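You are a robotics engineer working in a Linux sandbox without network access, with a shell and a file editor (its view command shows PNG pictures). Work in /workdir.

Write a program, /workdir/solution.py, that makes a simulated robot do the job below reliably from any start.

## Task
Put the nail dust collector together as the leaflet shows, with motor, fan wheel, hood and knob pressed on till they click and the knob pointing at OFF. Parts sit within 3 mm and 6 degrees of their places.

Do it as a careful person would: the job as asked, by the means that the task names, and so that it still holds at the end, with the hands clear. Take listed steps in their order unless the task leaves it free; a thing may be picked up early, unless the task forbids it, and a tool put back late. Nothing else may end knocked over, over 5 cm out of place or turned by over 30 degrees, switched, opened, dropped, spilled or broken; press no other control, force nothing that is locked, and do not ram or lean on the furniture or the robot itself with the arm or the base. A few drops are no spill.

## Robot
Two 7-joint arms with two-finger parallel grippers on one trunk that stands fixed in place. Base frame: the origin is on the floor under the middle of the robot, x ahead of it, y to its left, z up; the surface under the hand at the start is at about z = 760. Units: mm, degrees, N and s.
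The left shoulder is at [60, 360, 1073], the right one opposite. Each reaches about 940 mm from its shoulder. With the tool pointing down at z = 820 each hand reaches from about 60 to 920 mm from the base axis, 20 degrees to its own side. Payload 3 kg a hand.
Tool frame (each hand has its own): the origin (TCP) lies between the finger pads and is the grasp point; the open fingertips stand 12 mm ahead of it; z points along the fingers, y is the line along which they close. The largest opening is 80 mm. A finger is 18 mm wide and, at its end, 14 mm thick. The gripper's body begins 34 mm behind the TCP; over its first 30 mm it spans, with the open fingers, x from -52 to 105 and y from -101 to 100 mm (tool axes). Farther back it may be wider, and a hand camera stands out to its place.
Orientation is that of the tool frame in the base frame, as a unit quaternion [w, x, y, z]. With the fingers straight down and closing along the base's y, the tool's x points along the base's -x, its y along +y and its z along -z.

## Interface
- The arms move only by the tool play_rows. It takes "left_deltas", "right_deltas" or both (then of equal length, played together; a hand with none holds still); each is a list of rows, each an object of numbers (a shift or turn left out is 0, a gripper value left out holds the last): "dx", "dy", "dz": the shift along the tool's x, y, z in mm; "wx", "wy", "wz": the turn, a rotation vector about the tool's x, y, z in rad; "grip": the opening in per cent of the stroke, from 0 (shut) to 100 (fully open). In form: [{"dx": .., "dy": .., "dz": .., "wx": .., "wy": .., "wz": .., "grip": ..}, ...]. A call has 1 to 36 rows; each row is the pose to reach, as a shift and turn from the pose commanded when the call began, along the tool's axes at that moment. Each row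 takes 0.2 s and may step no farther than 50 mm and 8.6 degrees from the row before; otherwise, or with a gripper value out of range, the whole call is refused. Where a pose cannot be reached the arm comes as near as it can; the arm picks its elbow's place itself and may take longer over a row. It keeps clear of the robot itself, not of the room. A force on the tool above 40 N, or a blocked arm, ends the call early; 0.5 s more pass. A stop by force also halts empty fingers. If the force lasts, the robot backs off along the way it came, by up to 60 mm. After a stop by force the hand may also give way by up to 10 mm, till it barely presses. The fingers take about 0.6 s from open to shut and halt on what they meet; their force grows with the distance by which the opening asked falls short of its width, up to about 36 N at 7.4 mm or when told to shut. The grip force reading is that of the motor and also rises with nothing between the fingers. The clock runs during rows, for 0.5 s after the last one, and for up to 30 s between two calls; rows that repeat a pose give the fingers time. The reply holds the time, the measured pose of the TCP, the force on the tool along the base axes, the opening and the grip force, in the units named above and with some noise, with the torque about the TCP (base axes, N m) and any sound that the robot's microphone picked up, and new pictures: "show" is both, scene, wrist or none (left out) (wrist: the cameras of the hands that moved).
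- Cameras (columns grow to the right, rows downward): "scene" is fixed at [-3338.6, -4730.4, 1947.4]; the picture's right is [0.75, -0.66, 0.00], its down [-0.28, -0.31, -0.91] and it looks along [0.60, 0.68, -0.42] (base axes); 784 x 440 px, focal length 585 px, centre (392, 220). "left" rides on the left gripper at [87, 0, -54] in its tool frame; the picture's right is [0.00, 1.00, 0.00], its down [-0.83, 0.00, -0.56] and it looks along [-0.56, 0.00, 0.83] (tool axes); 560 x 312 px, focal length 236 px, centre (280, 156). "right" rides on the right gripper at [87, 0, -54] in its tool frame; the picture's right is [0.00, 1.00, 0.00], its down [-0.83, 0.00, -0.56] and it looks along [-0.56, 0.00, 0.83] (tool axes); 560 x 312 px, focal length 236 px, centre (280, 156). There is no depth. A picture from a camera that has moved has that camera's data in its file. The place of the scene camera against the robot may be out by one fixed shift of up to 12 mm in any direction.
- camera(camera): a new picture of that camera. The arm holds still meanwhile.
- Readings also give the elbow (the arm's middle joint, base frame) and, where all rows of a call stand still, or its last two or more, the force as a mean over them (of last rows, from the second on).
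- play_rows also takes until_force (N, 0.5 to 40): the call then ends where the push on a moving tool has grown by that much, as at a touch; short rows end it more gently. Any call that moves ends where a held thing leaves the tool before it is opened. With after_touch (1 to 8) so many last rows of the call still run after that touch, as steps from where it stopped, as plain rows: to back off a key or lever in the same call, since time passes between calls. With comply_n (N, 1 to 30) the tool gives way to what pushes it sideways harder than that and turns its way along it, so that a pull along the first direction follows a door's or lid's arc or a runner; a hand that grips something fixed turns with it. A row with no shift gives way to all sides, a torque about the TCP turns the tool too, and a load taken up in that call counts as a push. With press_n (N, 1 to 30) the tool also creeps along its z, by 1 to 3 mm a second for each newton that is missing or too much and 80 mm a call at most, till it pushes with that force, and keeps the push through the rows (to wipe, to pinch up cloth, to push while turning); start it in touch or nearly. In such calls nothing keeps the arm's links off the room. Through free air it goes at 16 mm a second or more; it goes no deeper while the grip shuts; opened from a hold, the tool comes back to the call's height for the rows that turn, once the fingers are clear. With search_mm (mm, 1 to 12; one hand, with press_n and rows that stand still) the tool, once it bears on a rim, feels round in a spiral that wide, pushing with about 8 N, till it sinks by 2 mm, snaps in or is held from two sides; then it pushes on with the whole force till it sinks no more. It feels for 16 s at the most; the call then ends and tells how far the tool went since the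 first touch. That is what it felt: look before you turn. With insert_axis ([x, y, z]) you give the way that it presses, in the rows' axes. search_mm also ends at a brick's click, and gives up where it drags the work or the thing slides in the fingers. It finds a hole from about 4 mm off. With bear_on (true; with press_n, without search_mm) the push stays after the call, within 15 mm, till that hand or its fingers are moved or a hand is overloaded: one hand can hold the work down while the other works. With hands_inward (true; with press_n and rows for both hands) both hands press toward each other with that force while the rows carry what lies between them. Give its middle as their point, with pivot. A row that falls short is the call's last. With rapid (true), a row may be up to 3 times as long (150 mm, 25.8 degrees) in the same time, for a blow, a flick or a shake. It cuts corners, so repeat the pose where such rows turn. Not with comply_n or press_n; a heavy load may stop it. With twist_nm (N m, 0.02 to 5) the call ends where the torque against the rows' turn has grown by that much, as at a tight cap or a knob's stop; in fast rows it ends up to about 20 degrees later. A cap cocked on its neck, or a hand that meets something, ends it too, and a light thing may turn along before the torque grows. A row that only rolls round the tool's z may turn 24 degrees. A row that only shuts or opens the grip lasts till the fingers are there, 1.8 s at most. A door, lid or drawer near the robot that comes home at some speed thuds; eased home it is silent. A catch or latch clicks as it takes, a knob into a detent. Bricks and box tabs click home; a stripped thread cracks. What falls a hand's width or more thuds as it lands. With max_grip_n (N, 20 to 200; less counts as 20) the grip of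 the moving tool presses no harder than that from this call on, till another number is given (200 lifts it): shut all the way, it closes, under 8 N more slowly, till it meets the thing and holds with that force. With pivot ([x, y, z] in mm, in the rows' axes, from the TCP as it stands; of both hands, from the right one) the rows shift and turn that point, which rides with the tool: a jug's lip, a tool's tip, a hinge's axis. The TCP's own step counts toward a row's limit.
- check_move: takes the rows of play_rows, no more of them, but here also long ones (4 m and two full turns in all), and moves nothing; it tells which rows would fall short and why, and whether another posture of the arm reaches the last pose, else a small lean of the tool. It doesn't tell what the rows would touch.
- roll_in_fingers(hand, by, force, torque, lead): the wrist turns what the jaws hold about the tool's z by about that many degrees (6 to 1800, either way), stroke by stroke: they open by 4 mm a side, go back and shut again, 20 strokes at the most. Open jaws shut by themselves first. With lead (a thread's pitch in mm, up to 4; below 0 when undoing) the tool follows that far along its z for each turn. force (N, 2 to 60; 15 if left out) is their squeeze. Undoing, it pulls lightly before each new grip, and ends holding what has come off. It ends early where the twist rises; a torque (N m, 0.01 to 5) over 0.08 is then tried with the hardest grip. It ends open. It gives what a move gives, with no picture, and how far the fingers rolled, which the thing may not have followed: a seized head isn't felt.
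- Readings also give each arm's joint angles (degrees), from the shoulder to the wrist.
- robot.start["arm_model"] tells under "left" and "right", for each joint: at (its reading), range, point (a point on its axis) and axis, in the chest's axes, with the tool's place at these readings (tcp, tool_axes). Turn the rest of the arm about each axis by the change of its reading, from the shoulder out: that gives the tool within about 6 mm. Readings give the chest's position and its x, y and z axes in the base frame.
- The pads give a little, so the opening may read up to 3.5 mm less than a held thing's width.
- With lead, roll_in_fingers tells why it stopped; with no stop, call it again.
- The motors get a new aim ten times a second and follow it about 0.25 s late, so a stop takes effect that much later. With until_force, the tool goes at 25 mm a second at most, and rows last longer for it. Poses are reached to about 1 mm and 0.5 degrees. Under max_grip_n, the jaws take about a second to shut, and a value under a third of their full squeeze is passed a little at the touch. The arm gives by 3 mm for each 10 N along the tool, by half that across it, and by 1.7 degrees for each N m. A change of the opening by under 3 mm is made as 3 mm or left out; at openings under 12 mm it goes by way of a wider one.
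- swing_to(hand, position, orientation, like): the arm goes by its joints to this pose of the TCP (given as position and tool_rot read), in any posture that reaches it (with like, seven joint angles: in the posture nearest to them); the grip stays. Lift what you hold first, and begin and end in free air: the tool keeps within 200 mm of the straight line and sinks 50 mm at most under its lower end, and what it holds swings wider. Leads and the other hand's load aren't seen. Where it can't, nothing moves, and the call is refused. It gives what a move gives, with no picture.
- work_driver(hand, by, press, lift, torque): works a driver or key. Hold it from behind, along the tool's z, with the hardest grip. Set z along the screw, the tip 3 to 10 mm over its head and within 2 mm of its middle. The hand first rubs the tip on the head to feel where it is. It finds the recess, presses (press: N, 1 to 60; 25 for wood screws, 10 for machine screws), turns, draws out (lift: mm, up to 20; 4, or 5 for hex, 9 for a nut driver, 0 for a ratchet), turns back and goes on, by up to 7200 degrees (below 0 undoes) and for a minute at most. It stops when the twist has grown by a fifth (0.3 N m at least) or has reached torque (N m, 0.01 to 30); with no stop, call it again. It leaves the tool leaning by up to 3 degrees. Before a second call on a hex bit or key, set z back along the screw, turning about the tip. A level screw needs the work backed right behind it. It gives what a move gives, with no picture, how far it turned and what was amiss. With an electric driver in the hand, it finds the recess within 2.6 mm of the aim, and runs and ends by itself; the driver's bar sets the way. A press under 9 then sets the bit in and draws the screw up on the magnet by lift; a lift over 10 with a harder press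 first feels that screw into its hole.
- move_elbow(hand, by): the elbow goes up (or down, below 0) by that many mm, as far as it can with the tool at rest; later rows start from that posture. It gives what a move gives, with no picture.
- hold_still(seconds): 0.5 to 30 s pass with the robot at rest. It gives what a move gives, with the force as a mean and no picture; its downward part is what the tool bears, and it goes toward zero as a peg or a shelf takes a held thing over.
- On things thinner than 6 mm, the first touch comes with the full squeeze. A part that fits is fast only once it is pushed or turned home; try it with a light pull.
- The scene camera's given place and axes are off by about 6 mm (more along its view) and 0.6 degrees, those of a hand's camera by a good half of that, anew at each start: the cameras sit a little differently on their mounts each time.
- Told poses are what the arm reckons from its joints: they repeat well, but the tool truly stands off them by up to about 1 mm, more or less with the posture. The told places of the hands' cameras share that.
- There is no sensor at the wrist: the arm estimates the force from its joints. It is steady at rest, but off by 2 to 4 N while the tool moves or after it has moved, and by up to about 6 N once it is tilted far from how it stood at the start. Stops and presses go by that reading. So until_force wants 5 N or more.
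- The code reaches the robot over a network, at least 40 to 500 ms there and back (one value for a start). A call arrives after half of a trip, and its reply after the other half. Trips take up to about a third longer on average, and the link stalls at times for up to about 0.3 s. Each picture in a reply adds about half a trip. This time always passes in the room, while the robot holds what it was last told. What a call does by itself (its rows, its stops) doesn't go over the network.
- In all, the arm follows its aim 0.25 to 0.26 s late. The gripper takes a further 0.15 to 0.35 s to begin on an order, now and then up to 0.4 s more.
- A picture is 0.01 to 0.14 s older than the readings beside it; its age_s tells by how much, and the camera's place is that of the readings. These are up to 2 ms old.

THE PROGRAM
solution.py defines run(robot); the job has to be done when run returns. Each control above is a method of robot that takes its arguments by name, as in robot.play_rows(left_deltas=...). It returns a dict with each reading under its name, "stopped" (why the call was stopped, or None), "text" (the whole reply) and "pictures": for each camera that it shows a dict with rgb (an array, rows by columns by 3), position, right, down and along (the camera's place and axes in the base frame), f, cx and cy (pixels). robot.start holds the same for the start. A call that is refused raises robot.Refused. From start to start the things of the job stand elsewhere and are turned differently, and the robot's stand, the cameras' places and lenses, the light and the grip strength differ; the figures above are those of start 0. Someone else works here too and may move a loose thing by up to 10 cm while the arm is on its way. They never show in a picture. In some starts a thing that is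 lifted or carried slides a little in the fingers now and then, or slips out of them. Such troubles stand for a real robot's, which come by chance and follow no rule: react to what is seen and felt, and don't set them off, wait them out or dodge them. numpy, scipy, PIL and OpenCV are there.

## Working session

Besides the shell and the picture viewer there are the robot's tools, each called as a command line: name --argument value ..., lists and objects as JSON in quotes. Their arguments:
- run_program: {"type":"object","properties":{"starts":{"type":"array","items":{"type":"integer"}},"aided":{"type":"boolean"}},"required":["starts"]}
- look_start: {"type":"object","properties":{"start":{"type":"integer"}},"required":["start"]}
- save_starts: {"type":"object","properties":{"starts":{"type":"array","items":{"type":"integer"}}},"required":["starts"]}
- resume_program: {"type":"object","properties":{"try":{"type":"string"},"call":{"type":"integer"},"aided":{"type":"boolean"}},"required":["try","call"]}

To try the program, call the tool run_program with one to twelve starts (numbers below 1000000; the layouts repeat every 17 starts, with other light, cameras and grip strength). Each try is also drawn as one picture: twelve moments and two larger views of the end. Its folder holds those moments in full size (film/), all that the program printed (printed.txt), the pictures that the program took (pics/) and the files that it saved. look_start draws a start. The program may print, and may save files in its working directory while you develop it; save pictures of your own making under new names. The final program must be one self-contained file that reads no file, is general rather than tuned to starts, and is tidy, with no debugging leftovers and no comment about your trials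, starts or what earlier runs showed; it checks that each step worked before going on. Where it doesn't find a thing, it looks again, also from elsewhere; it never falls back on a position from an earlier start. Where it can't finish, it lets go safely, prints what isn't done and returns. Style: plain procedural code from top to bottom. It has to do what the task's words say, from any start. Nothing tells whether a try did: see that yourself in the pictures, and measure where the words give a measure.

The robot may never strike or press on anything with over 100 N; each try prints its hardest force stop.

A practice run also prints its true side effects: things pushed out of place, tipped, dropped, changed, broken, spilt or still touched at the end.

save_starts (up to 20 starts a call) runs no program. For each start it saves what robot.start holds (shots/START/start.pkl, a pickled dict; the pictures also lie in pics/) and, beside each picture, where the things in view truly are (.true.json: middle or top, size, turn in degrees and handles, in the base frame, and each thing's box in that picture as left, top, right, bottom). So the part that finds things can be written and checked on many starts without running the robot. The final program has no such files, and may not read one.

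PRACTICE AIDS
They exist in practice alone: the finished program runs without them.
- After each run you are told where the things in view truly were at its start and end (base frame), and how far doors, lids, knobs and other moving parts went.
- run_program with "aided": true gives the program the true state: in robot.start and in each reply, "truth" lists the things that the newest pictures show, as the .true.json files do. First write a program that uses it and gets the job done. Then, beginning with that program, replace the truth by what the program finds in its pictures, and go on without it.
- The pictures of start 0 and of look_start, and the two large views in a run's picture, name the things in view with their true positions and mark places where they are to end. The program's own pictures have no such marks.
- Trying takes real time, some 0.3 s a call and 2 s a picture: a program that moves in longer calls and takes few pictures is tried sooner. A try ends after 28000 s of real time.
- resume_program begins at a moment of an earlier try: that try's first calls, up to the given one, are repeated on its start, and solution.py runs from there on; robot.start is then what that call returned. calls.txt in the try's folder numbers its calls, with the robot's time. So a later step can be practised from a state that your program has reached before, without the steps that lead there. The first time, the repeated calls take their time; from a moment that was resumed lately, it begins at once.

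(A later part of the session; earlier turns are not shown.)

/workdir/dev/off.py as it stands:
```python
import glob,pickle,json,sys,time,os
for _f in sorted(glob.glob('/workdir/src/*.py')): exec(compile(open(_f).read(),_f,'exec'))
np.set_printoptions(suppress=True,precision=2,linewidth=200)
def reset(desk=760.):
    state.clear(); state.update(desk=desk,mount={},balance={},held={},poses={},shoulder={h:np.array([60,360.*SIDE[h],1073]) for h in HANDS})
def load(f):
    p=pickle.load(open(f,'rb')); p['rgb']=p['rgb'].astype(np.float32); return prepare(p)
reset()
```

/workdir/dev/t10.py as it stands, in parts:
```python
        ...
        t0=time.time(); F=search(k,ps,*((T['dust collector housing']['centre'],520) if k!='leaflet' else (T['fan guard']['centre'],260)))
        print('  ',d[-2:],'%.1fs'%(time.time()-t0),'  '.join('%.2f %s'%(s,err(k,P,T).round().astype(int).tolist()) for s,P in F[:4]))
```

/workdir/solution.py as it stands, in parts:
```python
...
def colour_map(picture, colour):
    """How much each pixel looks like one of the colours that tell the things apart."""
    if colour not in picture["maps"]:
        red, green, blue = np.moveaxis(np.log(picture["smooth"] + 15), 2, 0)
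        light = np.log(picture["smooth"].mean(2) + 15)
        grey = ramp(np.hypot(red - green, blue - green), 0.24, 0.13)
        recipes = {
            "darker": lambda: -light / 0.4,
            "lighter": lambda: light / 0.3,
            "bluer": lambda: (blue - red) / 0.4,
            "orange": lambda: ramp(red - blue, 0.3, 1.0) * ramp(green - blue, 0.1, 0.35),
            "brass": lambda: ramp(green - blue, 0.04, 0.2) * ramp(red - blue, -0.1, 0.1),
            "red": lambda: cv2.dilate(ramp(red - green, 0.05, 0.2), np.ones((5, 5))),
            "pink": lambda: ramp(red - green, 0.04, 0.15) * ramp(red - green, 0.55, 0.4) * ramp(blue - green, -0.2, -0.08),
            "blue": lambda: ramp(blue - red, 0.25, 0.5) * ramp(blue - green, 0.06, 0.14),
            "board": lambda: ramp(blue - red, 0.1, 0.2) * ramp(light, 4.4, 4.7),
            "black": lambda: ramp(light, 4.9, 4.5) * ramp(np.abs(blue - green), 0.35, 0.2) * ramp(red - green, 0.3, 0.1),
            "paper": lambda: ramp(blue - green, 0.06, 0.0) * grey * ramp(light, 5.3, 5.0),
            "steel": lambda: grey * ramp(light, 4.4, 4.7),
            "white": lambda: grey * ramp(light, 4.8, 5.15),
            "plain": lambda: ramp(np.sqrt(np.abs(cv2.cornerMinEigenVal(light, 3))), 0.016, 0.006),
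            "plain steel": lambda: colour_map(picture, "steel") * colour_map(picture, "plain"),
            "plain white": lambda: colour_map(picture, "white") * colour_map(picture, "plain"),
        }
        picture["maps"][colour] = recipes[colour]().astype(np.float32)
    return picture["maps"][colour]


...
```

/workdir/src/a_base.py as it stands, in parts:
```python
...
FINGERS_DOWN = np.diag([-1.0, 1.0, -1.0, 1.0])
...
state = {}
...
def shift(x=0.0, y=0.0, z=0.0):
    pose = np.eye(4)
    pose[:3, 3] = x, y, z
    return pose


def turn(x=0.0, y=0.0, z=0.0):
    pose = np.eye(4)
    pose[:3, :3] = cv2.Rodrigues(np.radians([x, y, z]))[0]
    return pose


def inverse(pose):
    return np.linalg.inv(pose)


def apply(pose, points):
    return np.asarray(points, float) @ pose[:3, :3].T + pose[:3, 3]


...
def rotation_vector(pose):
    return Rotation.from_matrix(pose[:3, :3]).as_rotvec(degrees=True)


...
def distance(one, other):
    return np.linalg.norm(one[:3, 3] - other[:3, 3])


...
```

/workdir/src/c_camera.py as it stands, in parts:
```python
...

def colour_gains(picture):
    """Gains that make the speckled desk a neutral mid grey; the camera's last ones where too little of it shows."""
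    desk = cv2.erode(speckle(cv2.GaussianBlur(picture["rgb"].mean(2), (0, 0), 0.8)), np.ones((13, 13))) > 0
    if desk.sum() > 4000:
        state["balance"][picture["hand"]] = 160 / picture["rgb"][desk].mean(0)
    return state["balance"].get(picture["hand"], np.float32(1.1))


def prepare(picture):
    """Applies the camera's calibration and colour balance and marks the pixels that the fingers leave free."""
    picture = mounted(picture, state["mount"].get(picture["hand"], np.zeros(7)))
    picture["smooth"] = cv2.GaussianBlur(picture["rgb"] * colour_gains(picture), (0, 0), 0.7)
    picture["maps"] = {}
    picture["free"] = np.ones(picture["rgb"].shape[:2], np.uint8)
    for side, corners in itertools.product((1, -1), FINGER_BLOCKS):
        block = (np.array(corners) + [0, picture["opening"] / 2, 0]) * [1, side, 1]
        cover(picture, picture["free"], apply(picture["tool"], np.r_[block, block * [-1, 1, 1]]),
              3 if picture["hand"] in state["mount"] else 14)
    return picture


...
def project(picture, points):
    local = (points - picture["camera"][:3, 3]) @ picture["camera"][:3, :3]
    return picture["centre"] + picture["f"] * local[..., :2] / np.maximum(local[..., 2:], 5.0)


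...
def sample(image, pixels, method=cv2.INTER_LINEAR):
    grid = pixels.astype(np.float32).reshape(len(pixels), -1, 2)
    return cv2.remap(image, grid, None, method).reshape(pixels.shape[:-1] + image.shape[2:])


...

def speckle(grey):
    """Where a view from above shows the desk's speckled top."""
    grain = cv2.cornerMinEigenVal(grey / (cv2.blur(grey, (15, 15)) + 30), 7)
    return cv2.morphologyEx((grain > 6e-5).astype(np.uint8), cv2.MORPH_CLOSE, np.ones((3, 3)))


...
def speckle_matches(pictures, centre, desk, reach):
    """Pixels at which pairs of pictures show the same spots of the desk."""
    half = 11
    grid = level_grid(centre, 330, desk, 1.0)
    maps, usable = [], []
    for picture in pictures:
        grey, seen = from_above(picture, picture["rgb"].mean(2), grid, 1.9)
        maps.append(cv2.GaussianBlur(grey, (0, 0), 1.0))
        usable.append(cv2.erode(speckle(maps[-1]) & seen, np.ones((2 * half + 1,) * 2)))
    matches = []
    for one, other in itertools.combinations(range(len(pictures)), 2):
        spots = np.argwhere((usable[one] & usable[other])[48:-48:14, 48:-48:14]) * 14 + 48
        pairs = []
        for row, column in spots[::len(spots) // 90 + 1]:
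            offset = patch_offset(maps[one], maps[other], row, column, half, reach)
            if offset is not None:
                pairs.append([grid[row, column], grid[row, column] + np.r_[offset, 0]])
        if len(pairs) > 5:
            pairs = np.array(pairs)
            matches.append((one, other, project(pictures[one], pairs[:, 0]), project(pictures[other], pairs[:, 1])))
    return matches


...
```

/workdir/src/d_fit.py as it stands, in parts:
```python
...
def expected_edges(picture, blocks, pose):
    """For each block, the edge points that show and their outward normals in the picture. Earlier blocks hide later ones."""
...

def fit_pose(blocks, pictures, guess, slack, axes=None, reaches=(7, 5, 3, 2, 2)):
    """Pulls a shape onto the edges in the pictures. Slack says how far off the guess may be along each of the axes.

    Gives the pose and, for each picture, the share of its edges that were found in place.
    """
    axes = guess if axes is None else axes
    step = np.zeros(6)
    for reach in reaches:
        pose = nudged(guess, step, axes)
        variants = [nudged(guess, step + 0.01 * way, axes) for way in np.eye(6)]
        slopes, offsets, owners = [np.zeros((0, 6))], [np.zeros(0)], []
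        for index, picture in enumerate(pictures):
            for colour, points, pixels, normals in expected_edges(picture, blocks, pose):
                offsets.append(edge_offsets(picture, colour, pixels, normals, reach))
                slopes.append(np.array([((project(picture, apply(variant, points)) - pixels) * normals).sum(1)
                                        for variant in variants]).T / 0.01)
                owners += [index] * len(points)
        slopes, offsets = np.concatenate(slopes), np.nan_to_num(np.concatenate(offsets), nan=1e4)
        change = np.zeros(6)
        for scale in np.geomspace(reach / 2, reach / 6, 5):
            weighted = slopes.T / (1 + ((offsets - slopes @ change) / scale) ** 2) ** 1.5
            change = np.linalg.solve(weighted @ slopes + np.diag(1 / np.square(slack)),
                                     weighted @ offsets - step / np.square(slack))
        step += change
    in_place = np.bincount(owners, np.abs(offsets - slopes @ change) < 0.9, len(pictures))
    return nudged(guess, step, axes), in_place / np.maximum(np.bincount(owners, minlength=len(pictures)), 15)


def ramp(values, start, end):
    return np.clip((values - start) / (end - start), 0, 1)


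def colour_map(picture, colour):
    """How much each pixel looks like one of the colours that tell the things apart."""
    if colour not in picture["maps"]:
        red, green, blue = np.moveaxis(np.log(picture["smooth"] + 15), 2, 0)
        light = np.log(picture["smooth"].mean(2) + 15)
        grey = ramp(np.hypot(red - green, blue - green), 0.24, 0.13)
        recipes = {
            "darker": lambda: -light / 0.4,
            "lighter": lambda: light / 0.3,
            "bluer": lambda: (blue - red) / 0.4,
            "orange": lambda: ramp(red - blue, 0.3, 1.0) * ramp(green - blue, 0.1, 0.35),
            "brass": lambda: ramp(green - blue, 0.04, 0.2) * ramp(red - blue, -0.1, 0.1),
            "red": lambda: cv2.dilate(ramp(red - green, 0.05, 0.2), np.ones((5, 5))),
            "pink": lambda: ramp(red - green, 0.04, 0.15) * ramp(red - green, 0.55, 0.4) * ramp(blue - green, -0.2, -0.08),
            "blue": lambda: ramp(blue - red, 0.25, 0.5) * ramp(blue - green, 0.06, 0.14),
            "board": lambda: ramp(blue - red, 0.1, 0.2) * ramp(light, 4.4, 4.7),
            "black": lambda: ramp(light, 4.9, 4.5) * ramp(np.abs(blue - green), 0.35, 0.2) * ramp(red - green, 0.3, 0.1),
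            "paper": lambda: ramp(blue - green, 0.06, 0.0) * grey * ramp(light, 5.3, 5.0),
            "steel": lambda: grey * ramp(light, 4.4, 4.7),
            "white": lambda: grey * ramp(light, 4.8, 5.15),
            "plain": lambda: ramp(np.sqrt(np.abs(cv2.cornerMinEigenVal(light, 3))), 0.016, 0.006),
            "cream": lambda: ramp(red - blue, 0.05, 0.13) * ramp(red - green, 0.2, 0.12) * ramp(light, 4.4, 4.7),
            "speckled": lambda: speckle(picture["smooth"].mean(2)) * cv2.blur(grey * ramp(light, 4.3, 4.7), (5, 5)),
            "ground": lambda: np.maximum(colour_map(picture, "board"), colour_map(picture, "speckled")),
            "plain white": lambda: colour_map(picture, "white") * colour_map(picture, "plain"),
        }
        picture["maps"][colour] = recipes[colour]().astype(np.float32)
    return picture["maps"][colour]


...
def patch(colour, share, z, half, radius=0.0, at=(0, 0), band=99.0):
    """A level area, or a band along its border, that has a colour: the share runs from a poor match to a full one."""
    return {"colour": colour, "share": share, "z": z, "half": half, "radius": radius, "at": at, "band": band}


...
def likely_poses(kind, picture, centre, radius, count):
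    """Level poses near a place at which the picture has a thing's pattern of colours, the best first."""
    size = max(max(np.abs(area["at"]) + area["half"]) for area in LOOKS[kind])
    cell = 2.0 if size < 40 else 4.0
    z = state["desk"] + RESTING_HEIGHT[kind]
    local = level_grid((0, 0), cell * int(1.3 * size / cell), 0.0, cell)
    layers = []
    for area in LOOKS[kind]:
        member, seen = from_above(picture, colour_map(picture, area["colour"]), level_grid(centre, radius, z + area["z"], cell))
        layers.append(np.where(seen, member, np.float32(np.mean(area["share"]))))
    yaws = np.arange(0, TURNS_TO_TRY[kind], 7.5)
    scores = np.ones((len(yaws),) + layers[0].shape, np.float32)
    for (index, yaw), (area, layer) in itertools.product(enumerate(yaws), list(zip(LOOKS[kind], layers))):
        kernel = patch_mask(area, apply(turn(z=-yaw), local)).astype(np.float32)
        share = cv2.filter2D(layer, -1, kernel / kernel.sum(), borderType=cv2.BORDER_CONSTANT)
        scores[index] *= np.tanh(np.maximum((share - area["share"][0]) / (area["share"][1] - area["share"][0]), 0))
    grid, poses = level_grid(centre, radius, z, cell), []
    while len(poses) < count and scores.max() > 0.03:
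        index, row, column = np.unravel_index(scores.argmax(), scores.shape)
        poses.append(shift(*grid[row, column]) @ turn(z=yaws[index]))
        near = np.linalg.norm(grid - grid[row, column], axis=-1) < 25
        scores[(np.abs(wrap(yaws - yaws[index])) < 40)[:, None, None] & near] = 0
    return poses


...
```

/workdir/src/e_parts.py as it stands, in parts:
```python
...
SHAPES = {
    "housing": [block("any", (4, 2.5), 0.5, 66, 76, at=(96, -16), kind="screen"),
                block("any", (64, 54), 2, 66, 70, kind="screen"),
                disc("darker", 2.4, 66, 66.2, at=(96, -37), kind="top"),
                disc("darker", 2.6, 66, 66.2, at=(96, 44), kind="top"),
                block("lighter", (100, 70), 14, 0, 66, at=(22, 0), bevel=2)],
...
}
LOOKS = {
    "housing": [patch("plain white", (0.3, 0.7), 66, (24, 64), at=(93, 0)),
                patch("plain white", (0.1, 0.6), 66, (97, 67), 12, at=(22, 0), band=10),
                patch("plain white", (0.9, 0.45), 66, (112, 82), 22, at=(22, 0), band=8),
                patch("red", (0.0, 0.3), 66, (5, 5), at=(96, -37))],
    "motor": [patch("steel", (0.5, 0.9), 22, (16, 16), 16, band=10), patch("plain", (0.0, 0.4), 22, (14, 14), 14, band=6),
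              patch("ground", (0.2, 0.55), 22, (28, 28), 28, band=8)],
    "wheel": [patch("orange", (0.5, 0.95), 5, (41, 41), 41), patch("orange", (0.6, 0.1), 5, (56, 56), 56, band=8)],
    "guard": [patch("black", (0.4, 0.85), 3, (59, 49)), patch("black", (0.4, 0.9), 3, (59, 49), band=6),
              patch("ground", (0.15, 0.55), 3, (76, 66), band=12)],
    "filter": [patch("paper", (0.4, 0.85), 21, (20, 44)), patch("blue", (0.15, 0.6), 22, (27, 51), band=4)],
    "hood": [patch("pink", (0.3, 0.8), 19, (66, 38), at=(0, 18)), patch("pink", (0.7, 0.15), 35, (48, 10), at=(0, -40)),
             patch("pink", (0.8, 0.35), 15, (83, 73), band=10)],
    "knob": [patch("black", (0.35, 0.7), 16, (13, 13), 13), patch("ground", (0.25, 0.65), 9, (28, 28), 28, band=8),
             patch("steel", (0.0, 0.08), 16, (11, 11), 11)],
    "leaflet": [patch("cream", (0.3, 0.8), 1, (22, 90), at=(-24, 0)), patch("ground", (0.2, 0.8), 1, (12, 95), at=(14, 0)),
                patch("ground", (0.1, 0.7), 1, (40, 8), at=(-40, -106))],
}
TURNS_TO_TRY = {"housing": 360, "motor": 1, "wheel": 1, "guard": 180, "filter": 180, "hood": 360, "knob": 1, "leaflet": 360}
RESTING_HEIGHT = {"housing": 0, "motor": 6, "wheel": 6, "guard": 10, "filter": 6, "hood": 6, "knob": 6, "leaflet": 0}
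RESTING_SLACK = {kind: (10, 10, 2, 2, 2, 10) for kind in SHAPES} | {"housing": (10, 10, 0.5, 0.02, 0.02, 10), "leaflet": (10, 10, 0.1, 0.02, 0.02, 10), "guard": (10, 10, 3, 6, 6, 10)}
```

View /workdir/out/a.png

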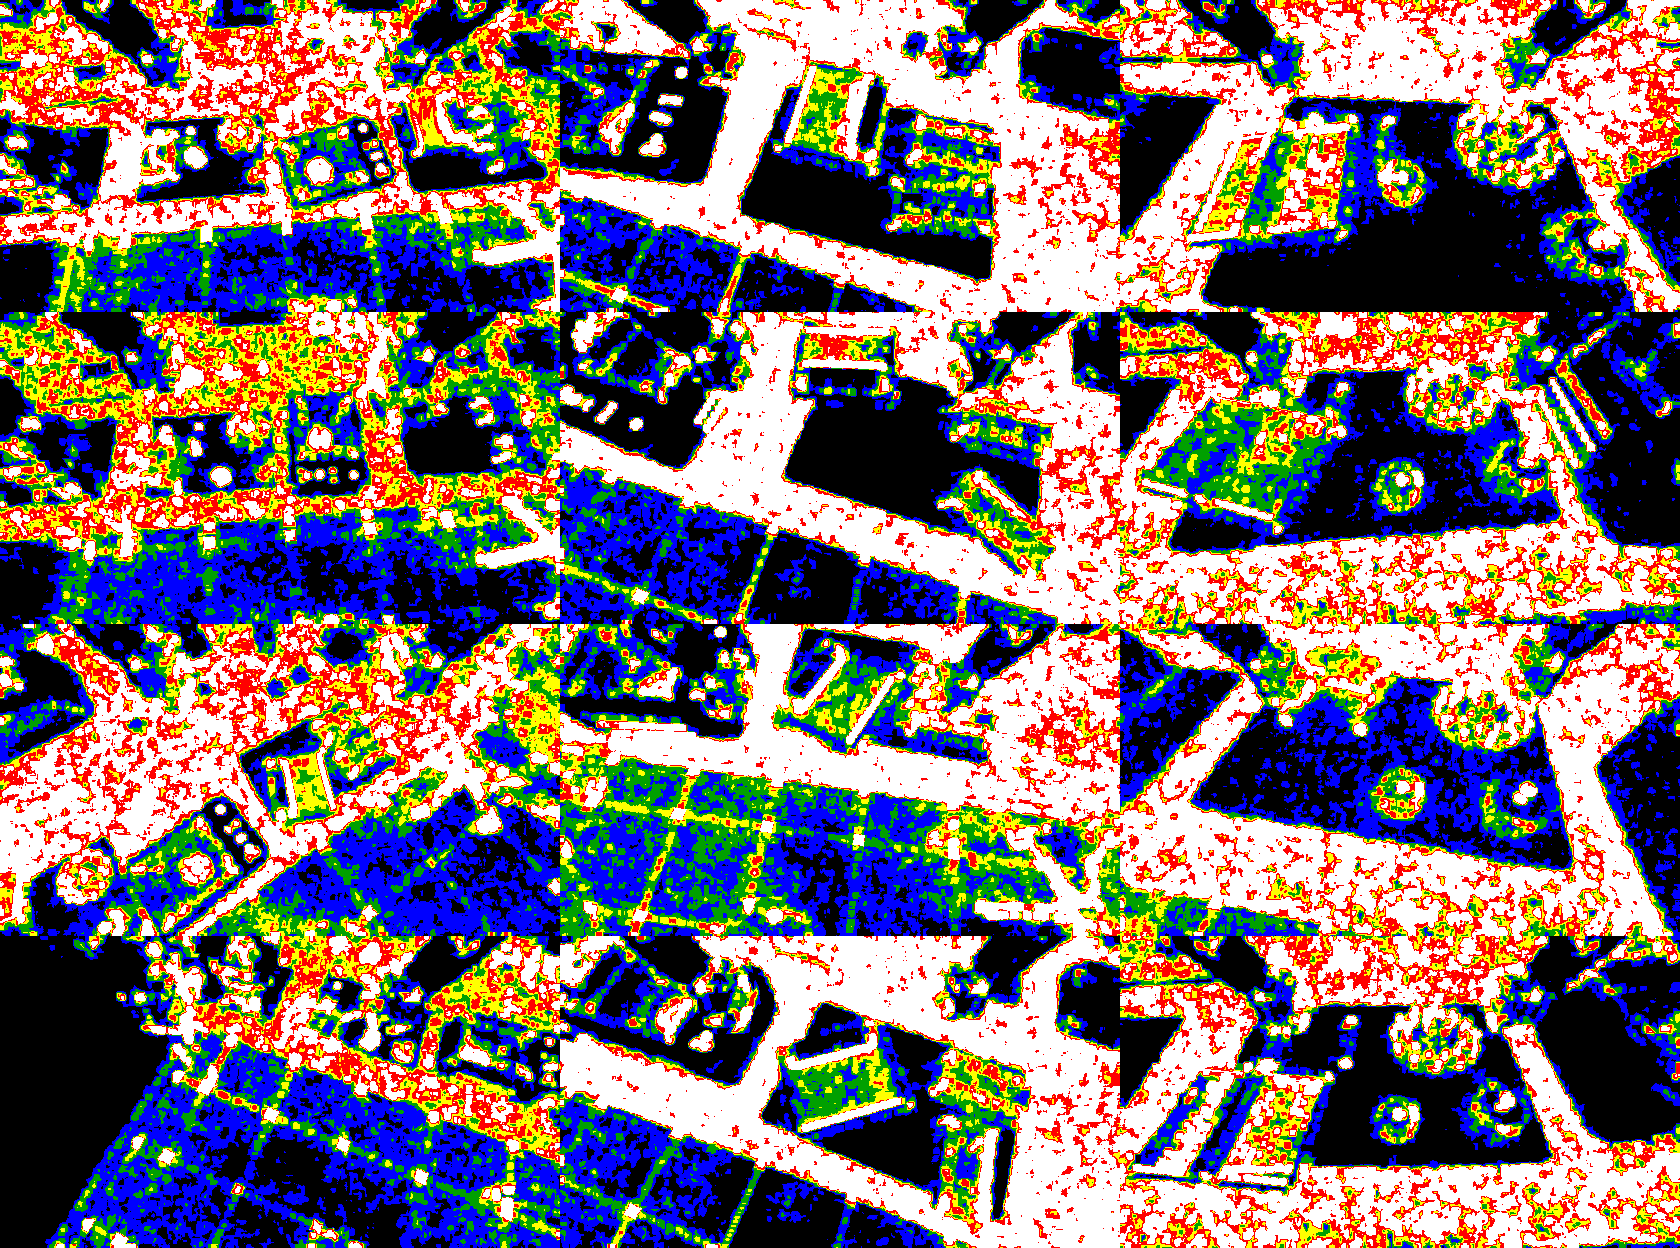

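```bash
cd /workdir && python3 - <<'E'
s=open('src/c_camera.py').read()
a=s.index('def colour_gains'); b=s.index('def prepare')
s=s[:a]+'''def colour_gains(picture):
    """Gains that make the speckled desk a neutral mid grey; the camera's last ones where too little of it shows."""
    blurred = cv2.blur(picture["rgb"], (9, 9))
    greyish = (blurred.min(2) > 70) & (blurred.max(2) < 1.4 * blurred.min(2))
    desk = cv2.erode(picture["speckle"] & greyish, np.ones((15, 15))) > 0
    if desk.sum() > 2000:
        state["balance"][picture["hand"]] = 170 / np.median(blurred[desk], 0)
    return state["balance"].get(picture["hand"], np.float32(1.0))


'''+s[b:]
s=s.replace('''    picture["smooth"] =''','''    picture["speckle"] = speckle(cv2.GaussianBlur(picture["rgb"].mean(2), (0, 0), 0.8), 4e-4)
    picture["smooth"] =''')
s=s.replace('''def speckle(grey):
    """Where a view from above shows the desk's speckled top."""''','''def speckle(grey, least):
    """Where an image shows the desk's speckled top."""''').replace('grain > 6e-5','grain > least').replace('speckle(maps[-1])','speckle(maps[-1], 6e-5)')
open('src/c_camera.py','w').write(s)
s=open('src/d_fit.py').read()
s=s.replace('ramp(np.sqrt(np.abs(cv2.cornerMinEigenVal(light, 3))), 0.016, 0.006)','ramp(cv2.medianBlur(np.hypot(*np.gradient(light)), 3), 0.03, 0.012)')
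s=s.replace('speckle(picture["smooth"].mean(2)) *','picture["speckle"] *')
open('src/d_fit.py','w').write(s)
E
(for k in motor knob guard leaflet; do echo $k; python3 dev/t11.py 's?,cl?,motor,knob,guard?' $k; done > out/1.txt & for k in filter hood housing; do echo $k; python3 dev/t11.py 's?,cl[01],cr?,cass*,hood,collect' $k; done > out/2.txt; wait); cat out/1.txt out/2.txt | tr -d '[]' | tr -s ' ' | awk '/^[a-z]/{printf "\n%s: ",$0;next}{printf "%s |",$0}'
```

```text
motor: 
true near 69:  0.86 0.98 1. 1. 1.  | 0.23 0.67 0.84 0.96 1.  | 0.07 0.4 0.7 0.94 0.99 | 0.46 0.6 0.7 0.88 0.96 | 169.68 186.27 256.01 301.09 324.51 |
true far 13:  0.97 0.98 1. 1. 1.  | 0.21 0.46 0.65 0.87 0.87 | 0.51 0.57 0.84 0.94 0.94 | 0.58 0.63 0.74 0.88 0.91 | 331.52 479.95 534.36 625.51 676.29 |
false near 133:  0.87 0.98 1. 1. 1.  | 0.23 0.38 0.59 0.89 1.  | 0.35 0.51 0.6 0.86 0.98 | 0.06 0.16 0.24 0.39 0.53 | 162.79 226.3 284.89 318.25 329.03 |
false far 194:  0.83 0.94 1. 1. 1.  | 0.34 0.5 0.74 0.94 1.  | 0.43 0.58 0.76 0.98 1.  | 0. 0.17 0.25 0.42 0.57 | 332.32 354.83 450.74 724.45 947.42 |
knob: 
true near 53:  0.73 0.84 0.87 0.9 0.91 | 0.51 0.86 0.98 1. 1.  | 0.11 0.14 0.16 0.21 0.53 | 0.85 0.94 1. 1. 1.  | 171.84 179.21 237.25 315.4 325.28 |
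true far 22:  0.64 0.72 0.8 0.85 0.87 | 0.84 0.89 0.97 1. 1.  | 0.17 0.2 0.25 0.33 0.43 | 0.88 0.91 0.97 1. 1.  | 331.96 338.15 493.27 645.01 682.21 |
false near 199:  0.39 0.62 0.77 0.9 0.99 | 0.4 0.55 0.67 0.87 1.  | 0. 0.06 0.22 0.51 0.8  | 0.03 0.13 0.26 0.45 0.82 | 160.73 186.23 252.07 308.4 329.03 |
false far 138:  0. 0.43 0.78 0.98 1.  | 0.33 0.53 0.72 0.9 1.  | 0. 0. 0.3 0.64 0.87 | 0.13 0.22 0.36 0.54 0.83 | 330.33 341.4 480.1 726.69 945.49 |
guard: 
true near 23:  0.9 0.92 1. 1. 1.  | 0.68 0.69 1. 1. 1.  | 0.75 0.79 0.86 0.94 0.97 | 0.41 0.49 0.76 0.87 0.9  | 199.22 202.28 229.27 254.78 263.43 |
true far 27:  0.92 0.98 1. 1. 1.  | 0.72 0.96 0.99 1. 1.  | 0.75 0.82 0.93 0.97 0.99 | 0.53 0.64 0.82 0.88 0.93 | 351.19 386.77 422.98 686.72 780.53 |
false near 134:  0.74 0.86 0.95 0.99 1.  | 0.59 0.74 0.88 0.99 1.  | 0.34 0.42 0.65 0.81 0.94 | 0.14 0.22 0.33 0.5 0.74 | 184.17 214.83 269.05 316.7 329.4  |
false far 145:  0.71 0.84 0.96 1. 1.  | 0.54 0.71 0.94 1. 1.  | 0.18 0.38 0.65 0.86 0.98 | 0.18 0.3 0.43 0.58 0.79 | 331.35 349.37 398.24 624.97 776.11 |
leaflet: 
true near 16:  0.9 0.92 0.99 1. 1.  | 0.76 0.89 0.99 1. 1.  | 0. 0. 0.9 1. 1.  | 0.55 0.68 0.81 0.92 0.95 | 239.27 258.49 290.41 318.04 324.1  |
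true far 18:  0. 0.88 0.96 0.99 1.  | 0. 0.83 1. 1. 1.  | 0. 0.97 0.99 1. 1.  | 0. 0.64 0.85 0.93 0.95 | 340.63 427.39 577.88 785.44 872.93 |
false near 77:  0. 0.03 0.65 0.94 1.  | 0. 0.62 0.88 1. 1.  | 0. 0. 0.91 1. 1.  | 0. 0. 0.24 0.59 0.84 | 174.87 254.2 291.25 323.38 329.75 |
false far 244:  0. 0. 0.63 0.91 1.  | 0.25 0.55 0.88 1. 1.  | 0. 0.67 0.96 1. 1.  | 0. 0. 0.01 0.46 0.91 | 332.05 349.22 420.02 689.08 979.77 |
filter: 
true near 56:  0.67 0.79 0.93 0.99 1.  | 0.44 0.54 0.73 0.91 0.95 | 0.66 0.75 0.83 0.92 0.96 | 172.38 181.3 281.39 324.33 329.39 |
true far 54:  0.69 0.76 0.89 0.97 0.99 | 0.1 0.31 0.65 0.8 0.95 | 0.59 0.7 0.76 0.87 0.92 | 330.01 336.08 374.79 653.21 724.96 |
false near 107:  0. 0. 0.72 0.96 1.  | 0.28 0.36 0.52 0.75 0.92 | 0. 0.13 0.44 0.7 0.92 | 157.8 178.87 251.61 313.44 328.23 |
false far 149:  0. 0. 0. 0.81 0.99 | 0. 0. 0.11 0.58 0.91 | 0. 0. 0.14 0.52 0.86 | 330.38 359.85 600.48 994.53 1228.41 |
hood: 
true near 49:  0.86 0.94 0.99 1. 1.  | 0. 0. 0.01 0.02 0.09 | 0. 0. 0.01 0.2 0.4  | 0.77 0.83 0.89 0.93 0.96 | 175.48 190.16 263.92 321.14 328.69 |
true far 29:  0.62 0.93 1. 1. 1.  | 0. 0. 0.02 0.03 0.06 | 0. 0.01 0.12 0.26 0.38 | 0.64 0.76 0.87 0.93 0.98 | 330.63 334.71 468.39 522.51 621.93 |
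false near 177:  0. 0.7 0.82 0.99 1.  | 0. 0. 0. 0.07 0.17 | 0. 0.06 0.19 0.26 0.57 | 0. 0.18 0.31 0.51 0.64 | 169.82 201.56 263.78 310.38 328.41 |
false far 169:  0. 0. 0.74 0.99 1.  | 0. 0. 0. 0.09 0.64 | 0. 0. 0.15 0.28 0.52 | 0. 0. 0.23 0.46 0.7  | 330.18 340.01 519.84 960.96 1279.42 |
housing: 
true near 10:  0.81 0.84 0.87 0.91 0.93 | 0.76 0.76 0.79 0.87 0.89 | 0.04 0.06 0.08 0.23 0.46 | 0. 0.15 0.76 0.88 0.9  | 0.7 0.74 0.84 0.93 0.94 | 217.31 221.4 245.57 321.13 327.95 |
true far 28:  0.75 0.78 0.83 0.86 0.88 | 0.57 0.66 0.79 0.86 0.91 | 0.01 0.04 0.22 0.35 0.36 | 0. 0.58 0.86 0.96 0.99 | 0.53 0.7 0.84 0.95 0.97 | 339.96 346.18 436.73 593.14 717.24 |
false near 140:  0. 0.21 0.64 0.88 0.98 | 0. 0.27 0.41 0.69 0.92 | 0. 0.05 0.21 0.35 0.5  | 0. 0. 0.25 0.88 1.  | 0. 0.13 0.2 0.29 0.52 | 169.21 187.44 283.63 321.43 329.55 |
false far 223:  0. 0. 0.65 0.78 0.92 | 0. 0. 0.39 0.54 0.8  | 0. 0. 0.22 0.34 0.49 | 0. 0. 0.44 0.93 1.  | 0. 0. 0.23 0.32 0.57 | 330.83 344.15 409.66 706.96 1031.68 |
```

```bash
cd /workdir && python3 - <<'E'
s=open('src/d_fit.py').read()
s=s.replace('def fit_pose(blocks, pictures, guess, slack, axes=None, reaches=(7, 5, 3, 2, 2)):','def fit_pose(blocks, pictures, guess, slack, axes=None):')
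s=s.replace('''    for reach in reaches:
''','''    nearest = min(distance(picture["camera"], guess) / picture["f"] for picture in pictures)
    for reach in np.geomspace(np.clip(max(slack[:3]) / nearest, 4, 14), 2, 6):
''')
s=s.replace('''            "plain white"''','''            "plain steel": lambda: colour_map(picture, "steel") * colour_map(picture, "plain"),
            "plain white"''')
open('src/d_fit.py','w').write(s)
s=open('src/e_parts.py').read()
a=s.index('LOOKS'); b=s.index('TURNS_TO_TRY')
s=s[:a]+'''LOOKS = {
    "housing": [patch("plain white", (0.35, 0.7), 66, (24, 64), at=(93, 0)),
                patch("plain white", (0.15, 0.6), 66, (97, 67), 12, at=(22, 0), band=10),
                patch("plain white", (0.9, 0.45), 66, (112, 82), 22, at=(22, 0), band=8),
                patch("red", (-0.7, 0.3), 66, (5, 5), at=(96, -37))],
    "motor": [patch("steel", (0.6, 0.9), 22, (16, 16), 16, band=10), patch("plain", (0.0, 0.45), 22, (14, 14), 14, band=6),
              patch("plain", (1.0, 0.55), 26, (4, 4), 4), patch("plain steel", (0.6, 0.25), 22, (25, 25), 25, band=7),
              patch("ground", (0.1, 0.5), 12, (42, 42), 42, band=12)],
    "wheel": [patch("orange", (0.5, 0.95), 5, (41, 41), 41), patch("orange", (0.6, 0.1), 5, (56, 56), 56, band=8)],
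    "guard": [patch("black", (0.55, 0.88), 3, (59, 49)), patch("black", (0.4, 0.9), 3, (59, 49), band=6),
              patch("ground", (0.25, 0.7), 3, (76, 66), band=12)],
    "filter": [patch("paper", (0.4, 0.8), 21, (20, 44)), patch("blue", (0.0, 0.4), 22, (27, 51), band=4)],
    "hood": [patch("pink", (0.4, 0.85), 19, (66, 38), at=(0, 18)), patch("pink", (0.7, 0.15), 35, (48, 10), at=(0, -40)),
             patch("pink", (0.8, 0.35), 15, (83, 73), band=10)],
    "knob": [patch("black", (0.4, 0.72), 16, (13, 13), 13), patch("steel", (0.0, 0.1), 16, (11, 11), 11),
             patch("ground", (0.3, 0.75), 9, (28, 28), 28, band=8)],
    "leaflet": [patch("cream", (0.4, 0.85), 1, (22, 90), at=(-24, 0)), patch("ground", (0.3, 0.8), 1, (12, 95), at=(14, 0)),
                patch("ground", (0.1, 0.7), 1, (40, 8), at=(-40, -106))],
}
'''+s[b:]
s=s.replace('(10, 10, 2, 2, 2, 10) for kind','(8, 8, 3, 3, 3, 10) for kind').replace('"guard": (10, 10, 3','"guard": (12, 12, 3')
open('src/e_parts.py','w').write(s)
E
sed -i 's/for s,P in F\[:4\]/for s,P in F[:3]/' dev/t10.py
(timeout 500 python3 dev/t10.py 's?,cl?' motor guard knob leaflet > out/1.txt & (timeout 500 python3 dev/t10.py 's?,cl?' filter;python3 dev/t10.py 'guard?' guard leaflet; python3 dev/t10.py 's?' motor) > out/2.txt; wait); cat out/1.txt out/2.txt
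```

```text
motor
   17 1.4s 0.74 [0, 1, 0, 0]  0.39 [389, -605, 1, 0]  0.24 [309, 300, -2, 0]
   18 1.2s 0.78 [0, -1, -1, 0]  0.28 [158, 261, 2, 0]  0.28 [466, -47, 0, 0]
   19 1.2s 0.71 [-1, 0, -1, 0]  0.35 [411, 273, 4, 0]  0.34 [192, -530, 4, 0]
   20 1.2s 0.74 [0, 0, -2, 0]  0.51 [224, 378, -2, 0]  0.34 [268, 308, -2, 0]
   21 1.3s 0.75 [0, 0, -2, 0]  0.19 [88, -218, -3, 0]  0.15 [98, -198, 3, 0]
   22 1.2s 0.72 [0, 0, -1, 0]  0.34 [412, 176, 1, 0]  0.21 [57, -459, 2, 0]
   27 1.4s 0.71 [0, 0, -2, 0]  0.25 [25, 305, -2, 0]  0.20 [91, -7, 2, 0]
   29 1.4s 0.75 [0, 1, -1, 0]  0.41 [36, 302, 1, 0]  0.23 [245, 141, 4, 0]
guard
   17 4.1s 0.80 [0, 1, 1, 0]  0.79 [0, 1, 1, 0]  0.53 [1, 13, -1, -3]
   18 4.0s 0.69 [1, 0, -1, 0]  0.29 [-5, 13, 0, 6]  0.28 [-5, -12, 5, -86]
   19 4.1s 0.64 [0, -1, -2, 1]  0.64 [0, -1, -2, 1]  0.55 [3, 10, -3, -2]
   20 4.0s 0.72 [0, 1, -2, 0]  0.29 [-11, -9, -3, 90]  0.22 [-10, 8, -1, -89]
   21 4.1s 0.76 [1, 1, -1, 0]  0.37 [7, -9, -8, -86]  0.29 [11, 3, -8, -81]
   22 4.1s 0.71 [1, 1, -1, 0]  0.26 [-14, -6, 2, -89]  0.25 [8, 23, 2, 1]
   27 3.8s 0.72 [-1, 3, -2, 0]  0.36 [6, 4, -6, -83]  0.25 [-5, -16, -1, -86]
   29 3.8s 0.64 [0, -5, 0, 3]  0.64 [0, -5, 0, 3]  0.49 [-12, -7, 3, 89]
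knob
   17 2.2s 0.98 [0, 0, 0, -1]  0.19 [42, 144, -2, 27]  0.17 [238, 33, -3, 50]
   18 2.0s 0.85 [1, -1, 0, 1]  0.52 [502, -687, -1, -172]  0.14 [7, -137, -5, 47]
   19 2.2s 0.82 [-1, 0, 0, 4]  0.12 [60, -260, -1, 142]  0.11 [57, -258, 1, 148]
   20 2.0s 0.96 [0, 0, -1, 2]  0.34 [547, -628, 1, -16]  0.17 [139, -619, 0, -167]
   21 2.0s 0.97 [1, 0, -1, 0]  0.21 [-308, -577, -1, 1]  0.16 [258, -409, -2, 161]
   22 2.1s 0.94 [1, 0, 0, -1]  0.30 [57, -726, 0, 4]  0.25 [-186, -602, 0, -163]
   27 2.0s 0.99 [0, 1, -1, 1]  0.45 [628, 311, -2, -72]  0.20 [523, -391, -3, 109]
   29 2.0s 0.99 [0, 0, 0, 1]  0.25 [-131, -635, 0, 106]  0.14 [25, -141, 1, -61]
leaflet
   17 2.1s 0.88 [0, 0, 0, 0]  0.47 [-29, 3, 0, 0]  0.41 [27, -3, 0, 1]
   18 2.1s 0.67 [1, 2, 0, 1]  0.37 [-21, -5, 0, 2]  0.32 [-34, -8, 0, 2]
   19 2.1s 0.75 [6, -1, 0, 0]  0.52 [26, -5, 0, 0]  0.48 [-35, 9, 0, 0]
   20 2.1s 0.76 [3, 3, -1, 0]  0.35 [-29, -5, -1, 0]
   21 2.4s 0.38 [5, 1, -1, 0]  0.38 [5, 1, -1, 0]  0.19 [-3, 6, -1, 0]
   22 2.1s 0.77 [2, 0, 0, 0]  0.34 [2, 3, 0, 0]
   27 2.1s 
   29 2.2s 0.51 [10, 1, -1, -1]  0.34 [3, 4, -1, 0]  0.26 [41, -9, -1, -2]
filter
   17 2.2s 0.73 [1, -1, 1, 1]  0.73 [1, -1, 1, 1]  0.51 [1, -2, 0, 0]
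   18 2.2s 0.60 [0, -1, 3, 0]  0.48 [0, -1, 3, 1]  0.47 [1, -1, 2, 1]
   19 2.3s 0.76 [1, 0, 0, 0]  0.47 [0, 0, 0, 0]  0.47 [0, 0, 0, 0]
   20 2.3s 0.67 [0, -1, 0, 1]  0.66 [0, -1, 0, 1]  0.45 [0, -1, 0, 1]
   21 2.2s 0.72 [-2, -2, -3, -1]  0.59 [-1, -3, -2, -2]  0.44 [-33, 12, -2, -1]
   22 2.1s 0.74 [1, 1, 0, -1]  0.62 [0, 0, 0, 1]  0.27 [-28, 6, 0, 0]
   27 2.3s 0.81 [0, 1, 2, 0]  0.71 [0, 1, 1, 1]  0.36 [12, -13, 1, 0]
   29 2.2s 0.66 [1, -1, 0, 0]  0.65 [0, -1, 0, -2]  0.27 [6, -18, 0, 0]
guard
   17 1.0s 0.77 [1, 1, 1, 0]  0.41 [2, -13, -1, 0]  0.39 [2, -11, -1, 0]
   18 1.0s 0.49 [5, -12, -1, 2]  0.31 [20, -36, -8, 10]  0.25 [9, 3, -4, -88]
   19 1.0s 0.75 [1, 0, -1, 0]  0.75 [1, 0, -1, 0]  0.30 [-2, -1, 5, -83]
   20 1.0s 0.71 [0, 0, -1, 0]  0.32 [9, -11, 2, -90]  0.23 [28, -2, 2, -1]
   21 1.0s 0.77 [1, 0, -1, 0]  0.40 [15, 4, -8, -89]  0.36 [-16, -26, 0, 0]
   22 1.0s 0.70 [1, 0, -2, 0]  0.20 [3, 0, -1, -76]  0.19 [5, -14, 8, -88]
   27 1.0s 0.82 [0, 1, -1, 0]  0.17 [-12, -19, 5, -89]  0.15 [-10, -8, 5, 53]
   29 1.0s 0.80 [0, 0, -1, 0]  0.80 [0, 0, -1, 0]  0.25 [5, -21, -8, 55]
leaflet
   17 0.6s 0.27 [-1, 0, 0, 2]
   18 0.6s 0.59 [2, 2, 0, 1]
   19 0.6s 0.63 [2, 2, 0, 1]
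   20 0.6s 0.53 [2, 4, -1, 0]  0.31 [-24, -3, -1, 0]
   21 0.7s 0.60 [5, 0, -1, 0]  0.48 [2, 0, -1, 1]  0.33 [-21, 14, -1, 1]
   22 0.6s 0.56 [3, 1, 0, 0]  0.41 [-17, 5, 0, 0]
   27 0.6s 0.66 [-1, 1, -1, 1]
   29 0.6s 0.26 [2, 1, -1, 1]
motor
   17 0.4s 0.75 [0, 1, 0, 0]  0.39 [389, -605, 1, 0]  0.24 [309, 300, -2, 0]
   18 0.3s 0.89 [1, -2, 1, 0]  0.41 [465, -47, 1, 0]  0.33 [442, -420, 1, 0]
   19 0.3s 0.74 [-1, 0, 2, 0]  0.39 [411, 273, 4, 0]  0.34 [192, -530, 4, 0]
   20 0.4s 0.86 [0, 0, -1, 0]  0.31 [341, 6, -1, 0]  0.28 [157, -173, -3, 0]
   21 0.3s 0.71 [0, 0, -2, 0]  0.39 [263, -162, -1, 0]  0.30 [207, -4, 1, 0]
   22 0.3s 0.62 [-1, 1, 0, 0]  0.41 [274, 239, 1, 0]  0.19 [142, -187, 0, 0]
   27 0.3s 0.70 [1, -1, 0, 0]  0.42 [114, -8, -1, 0]  0.37 [157, -41, -1, 0]
   29 0.3s 0.59 [0, 1, -1, 0]  0.41 [36, 302, 1, 0]  0.22 [53, 286, -4, 0]
```

```bash
cd /workdir && cat > dev/ov.py <<'E'
def overlay(p,items,centre,half,size=420):
    s=size/2/half; u=np.array(centre,float); M=np.array([[-s,0,size/2+s*u[0]],[0,-s,size/2+s*u[1]]])
    im=cv2.warpAffine(p['rgb'],M,(size,size),flags=cv2.INTER_CUBIC); im=np.ascontiguousarray((255*(np.clip(im,0,255)/255)**.7).astype(np.uint8)[:,:,::-1])
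    for blocks,P,col in items:
        for c,pts,px,n in expected_edges(p,blocks,P):
            for q in px: cv2.circle(im,tuple(((M[:,:2]@q+M[:,2])*16).astype(int)),16,col,-1,cv2.LINE_AA,4)
    return im
E
cat > dev/t13.py <<'E'
exec(open('/workdir/dev/off.py').read()); exec(open('/workdir/dev/ov.py').read())
d='runs/012_start6'; state.update(pickle.load(open(d+'/state.pk','rb')))
ims=[]
for n,k,h,half in(('motor0','motor',(0.5,.3,35.7,90.3),55),('wheel0','wheel',(.1,-.6,28.5,89.9),105),('guard0','guard',(.2,.1,17.1,90.1),200),('filter0','filter',(.2,.3,27.7,90.4),110)):
  for suf in('_held','_held2'):
    p=load(f'{d}/{n}{suf}.pkl'); held=shift(h[0],0,h[2])@turn(z=h[3])@FINGERS_DOWN; P=p['tool']@held
    Q,e=fit_pose(SHAPES[k],[p],P,(4,1,4,1,3,3),axes=p['tool']); D=inverse(p['tool'])@Q@inverse(held); print(k,D[:3,3],rotation_vector(D),e)
    ims.append(overlay(p,[(SHAPES[k],P,(0,0,255))],project(p,apply(P,[0,0,12])),half))
cv2.imwrite('out/a.png',np.vstack([np.hstack(ims[0::2]),np.hstack(ims[1::2])]))
E
python3 dev/t13.py
```

```text
motor [-1.77 -0.07  0.14] [ 0.05 -1.4  -0.  ] [0.89]
motor [-2.43  0.19  1.5 ] [-0.02 -1.18  0.01] [0.9]
wheel [-0.44  0.2  -0.22] [-0.14 -0.32 -0.03] [0.72]
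wheel [ 0.3  -0.33  0.19] [ 0.09 -0.24 -0.08] [0.75]
guard [ 0.58 -0.02  0.61] [-0.13  0.21 -0.04] [0.87]
guard [0.22 0.28 0.14] [-0.02  0.13  0.05] [0.79]
filter [ 0.64 -0.55  0.51] [ 0.17  0.34 -0.05] [0.66]
filter [ 0.39 -0.31 -0.02] [ 0.35  0.46 -0.01] [0.7]
```

View /workdir/out/a.png

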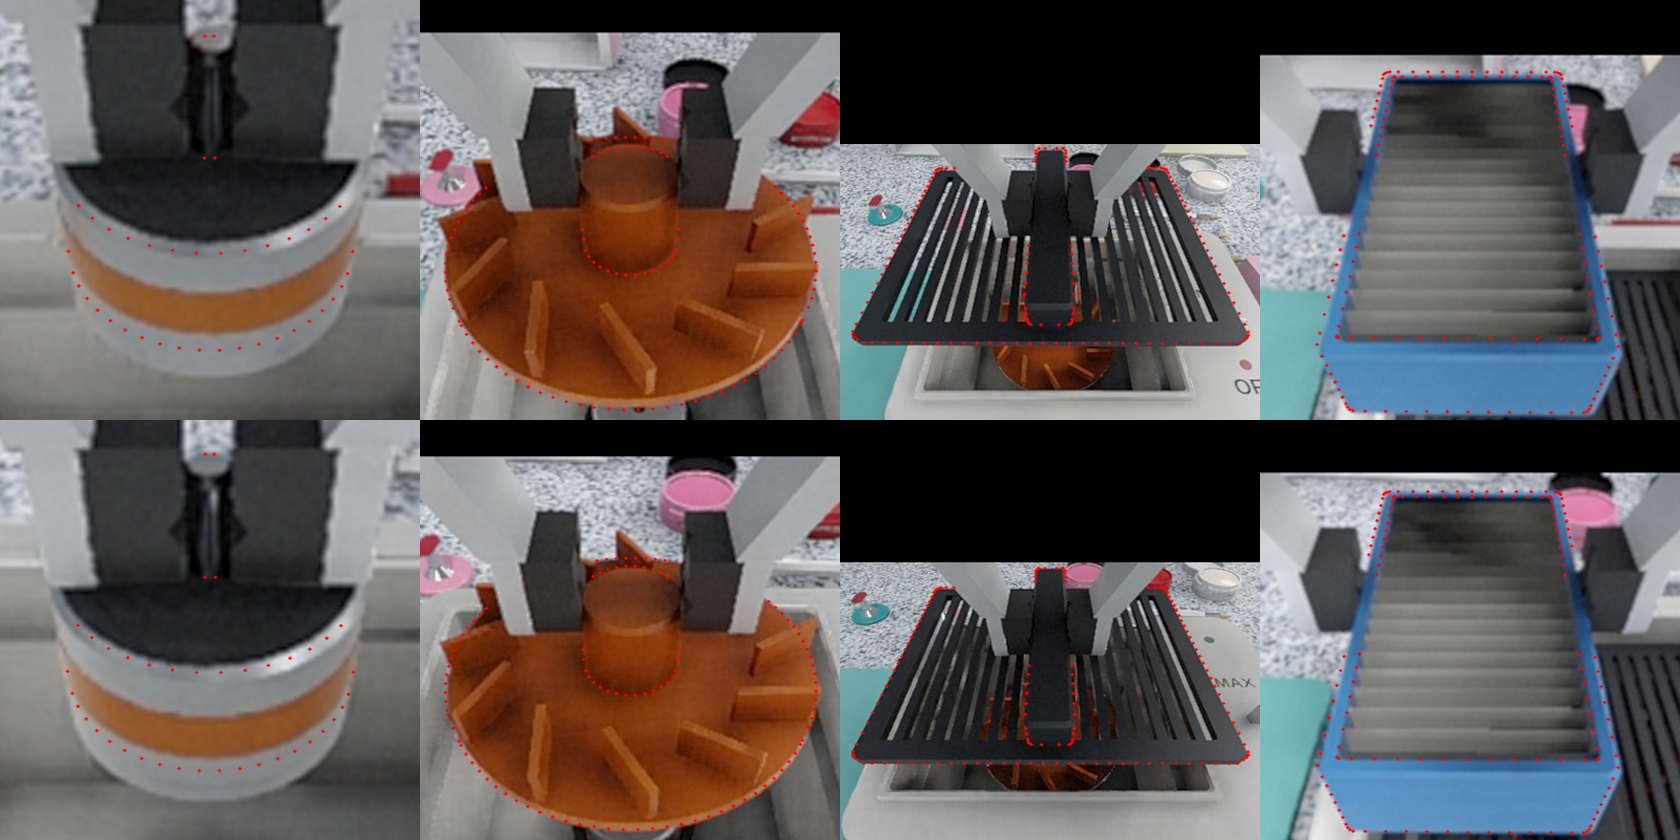

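```bash
cd /workdir && cat > dev/t14.py <<'E'
exec(open('/workdir/dev/off.py').read()); exec(open('/workdir/dev/ov.py').read())
d='runs/012_start6'; state.update(pickle.load(open(d+'/state.pk','rb')))
def peaks(t,prof):
    g=np.linalg.norm(prof[8:]-prof[:-8],axis=-1); return [(round(float(t[i+4]),1),int(g[i])) for i in range(3,len(g)-3) if g[i]==g[i-3:i+4].max() and g[i]>9]
for f,h in((d+'/motor0_held',(.5,35.7)),(d+'/motor0_held2',(.5,35.7)),('runs/011_start6/motor_held',(-.2,35.1)),('runs/011_start6/motor_low',(-.2,35.1))):
    p=load(f+'.pkl'); P=p['tool']@shift(h[0],0,h[1])@turn(x=180); print((inverse(p['tool'])@p['told'])[:3,3])
    t=np.arange(-4,27,.1); print(' side',peaks(t,sample(p['rgb'],project(p,apply(P,[[(18*np.cos(a),18*np.sin(a),z) for a in np.linspace(-.4,.4,11)] for z in t]))).mean(1)))
    t=np.arange(12,20,.1); print(' top r',peaks(t,sample(p['rgb'],project(p,apply(P,[[(r*np.cos(a),r*np.sin(a),22) for a in np.linspace(-.4,.4,11)] for r in t]))).mean(1)))
    t=np.arange(-8,8,.1); print(' shaft',peaks(t,sample(p['rgb'],project(p,apply(P,[[(r,y,34) for y in(-.4,0,.4)] for r in t]))).mean(1)))
    t=np.arange(-22,22,.1); print(' width',peaks(t,sample(p['rgb'],project(p,apply(P,[[(3.7,y,z) for z in(11,12,13)] for y in t]))).mean(1)))
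ims=[]
for n,P in (('motor0v0',shift(626.3,191,769.3)),('motor0v1',shift(626.3,191,769.3)),('motor0_done',shift(669,36.1,763.6+8))):
    p=load(f'{d}/{n}.pkl'); ims.append(overlay(p,[(SHAPES['motor'],P,(0,0,255))],project(p,apply(P,[0,0,15])),40))
p=load(f'{d}/wheel0v0.pkl');P=shift(708.5,200.8,769.4);ims.append(overlay(p,[(SHAPES['wheel'],P,(0,0,255))],project(p,apply(P,[0,0,8])),62))
cv2.imwrite('out/a.png',np.hstack(ims))
E
python3 dev/t14.py
```

```text
[ 86.89  -0.94 -53.7 ]
 side [(1.8, 35), (9.8, 55), (16.9, 63), (24.3, 108)]
 top r [(15.7, 105), (17.8, 10)]
 shaft [(-7.2, 56), (-5.2, 49), (-3.8, 42), (0.2, 76), (2.8, 27)]
 width [(-19.9, 12), (-17.7, 55), (-16.2, 18), (-9.0, 35), (-7.6, 30), (-5.3, 12), (5.1, 12), (7.0, 34), (8.0, 45), (9.4, 47), (11.9, 30), (16.5, 24), (17.8, 55), (19.3, 13)]
[ 86.81  -0.72 -52.96]
 side [(1.1, 39), (9.1, 55), (16.3, 62), (21.4, 16), (23.6, 127)]
 top r [(16.4, 130), (18.4, 17)]
 shaft [(-5.4, 23), (-4.0, 28), (-2.6, 105), (1.3, 71), (2.7, 12), (4.5, 17)]
 width [(-18.5, 18), (-17.9, 13), (-17.1, 29), (-14.7, 22), (-11.5, 37), (-9.2, 37), (-7.8, 18), (7.9, 51), (9.7, 55), (12.6, 38), (16.5, 17), (17.9, 22)]
[ 86.77  -0.79 -53.15]
 side [(1.7, 19), (9.7, 52), (16.8, 61), (21.8, 21), (24.0, 126)]
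 top r [(16.0, 121), (18.3, 22)]
 shaft [(-6.1, 50), (-4.6, 35), (-3.3, 91), (0.7, 65), (3.5, 9), (6.0, 16)]
 width [(-17.5, 34), (-16.4, 27), (-10.3, 26), (-8.9, 29), (-7.6, 20), (-5.8, 14), (7.0, 40), (9.0, 55), (12.6, 52), (16.6, 25), (18.1, 19)]
[ 86.87  -0.99 -52.9 ]
 side [(1.2, 57), (9.3, 39), (16.5, 40), (21.4, 66), (23.7, 130)]
 top r [(16.2, 124), (18.5, 67)]
 shaft [(-2.9, 67), (1.1, 44), (2.5, 9), (3.9, 26)]
 width [(-17.9, 89), (-16.5, 19), (-15.4, 13), (-13.1, 12), (-10.5, 29), (-8.5, 21), (-7.2, 23), (-5.7, 14), (5.3, 15), (7.1, 42), (7.7, 41), (9.5, 49), (12.6, 46), (16.8, 13), (18.2, 92)]
```

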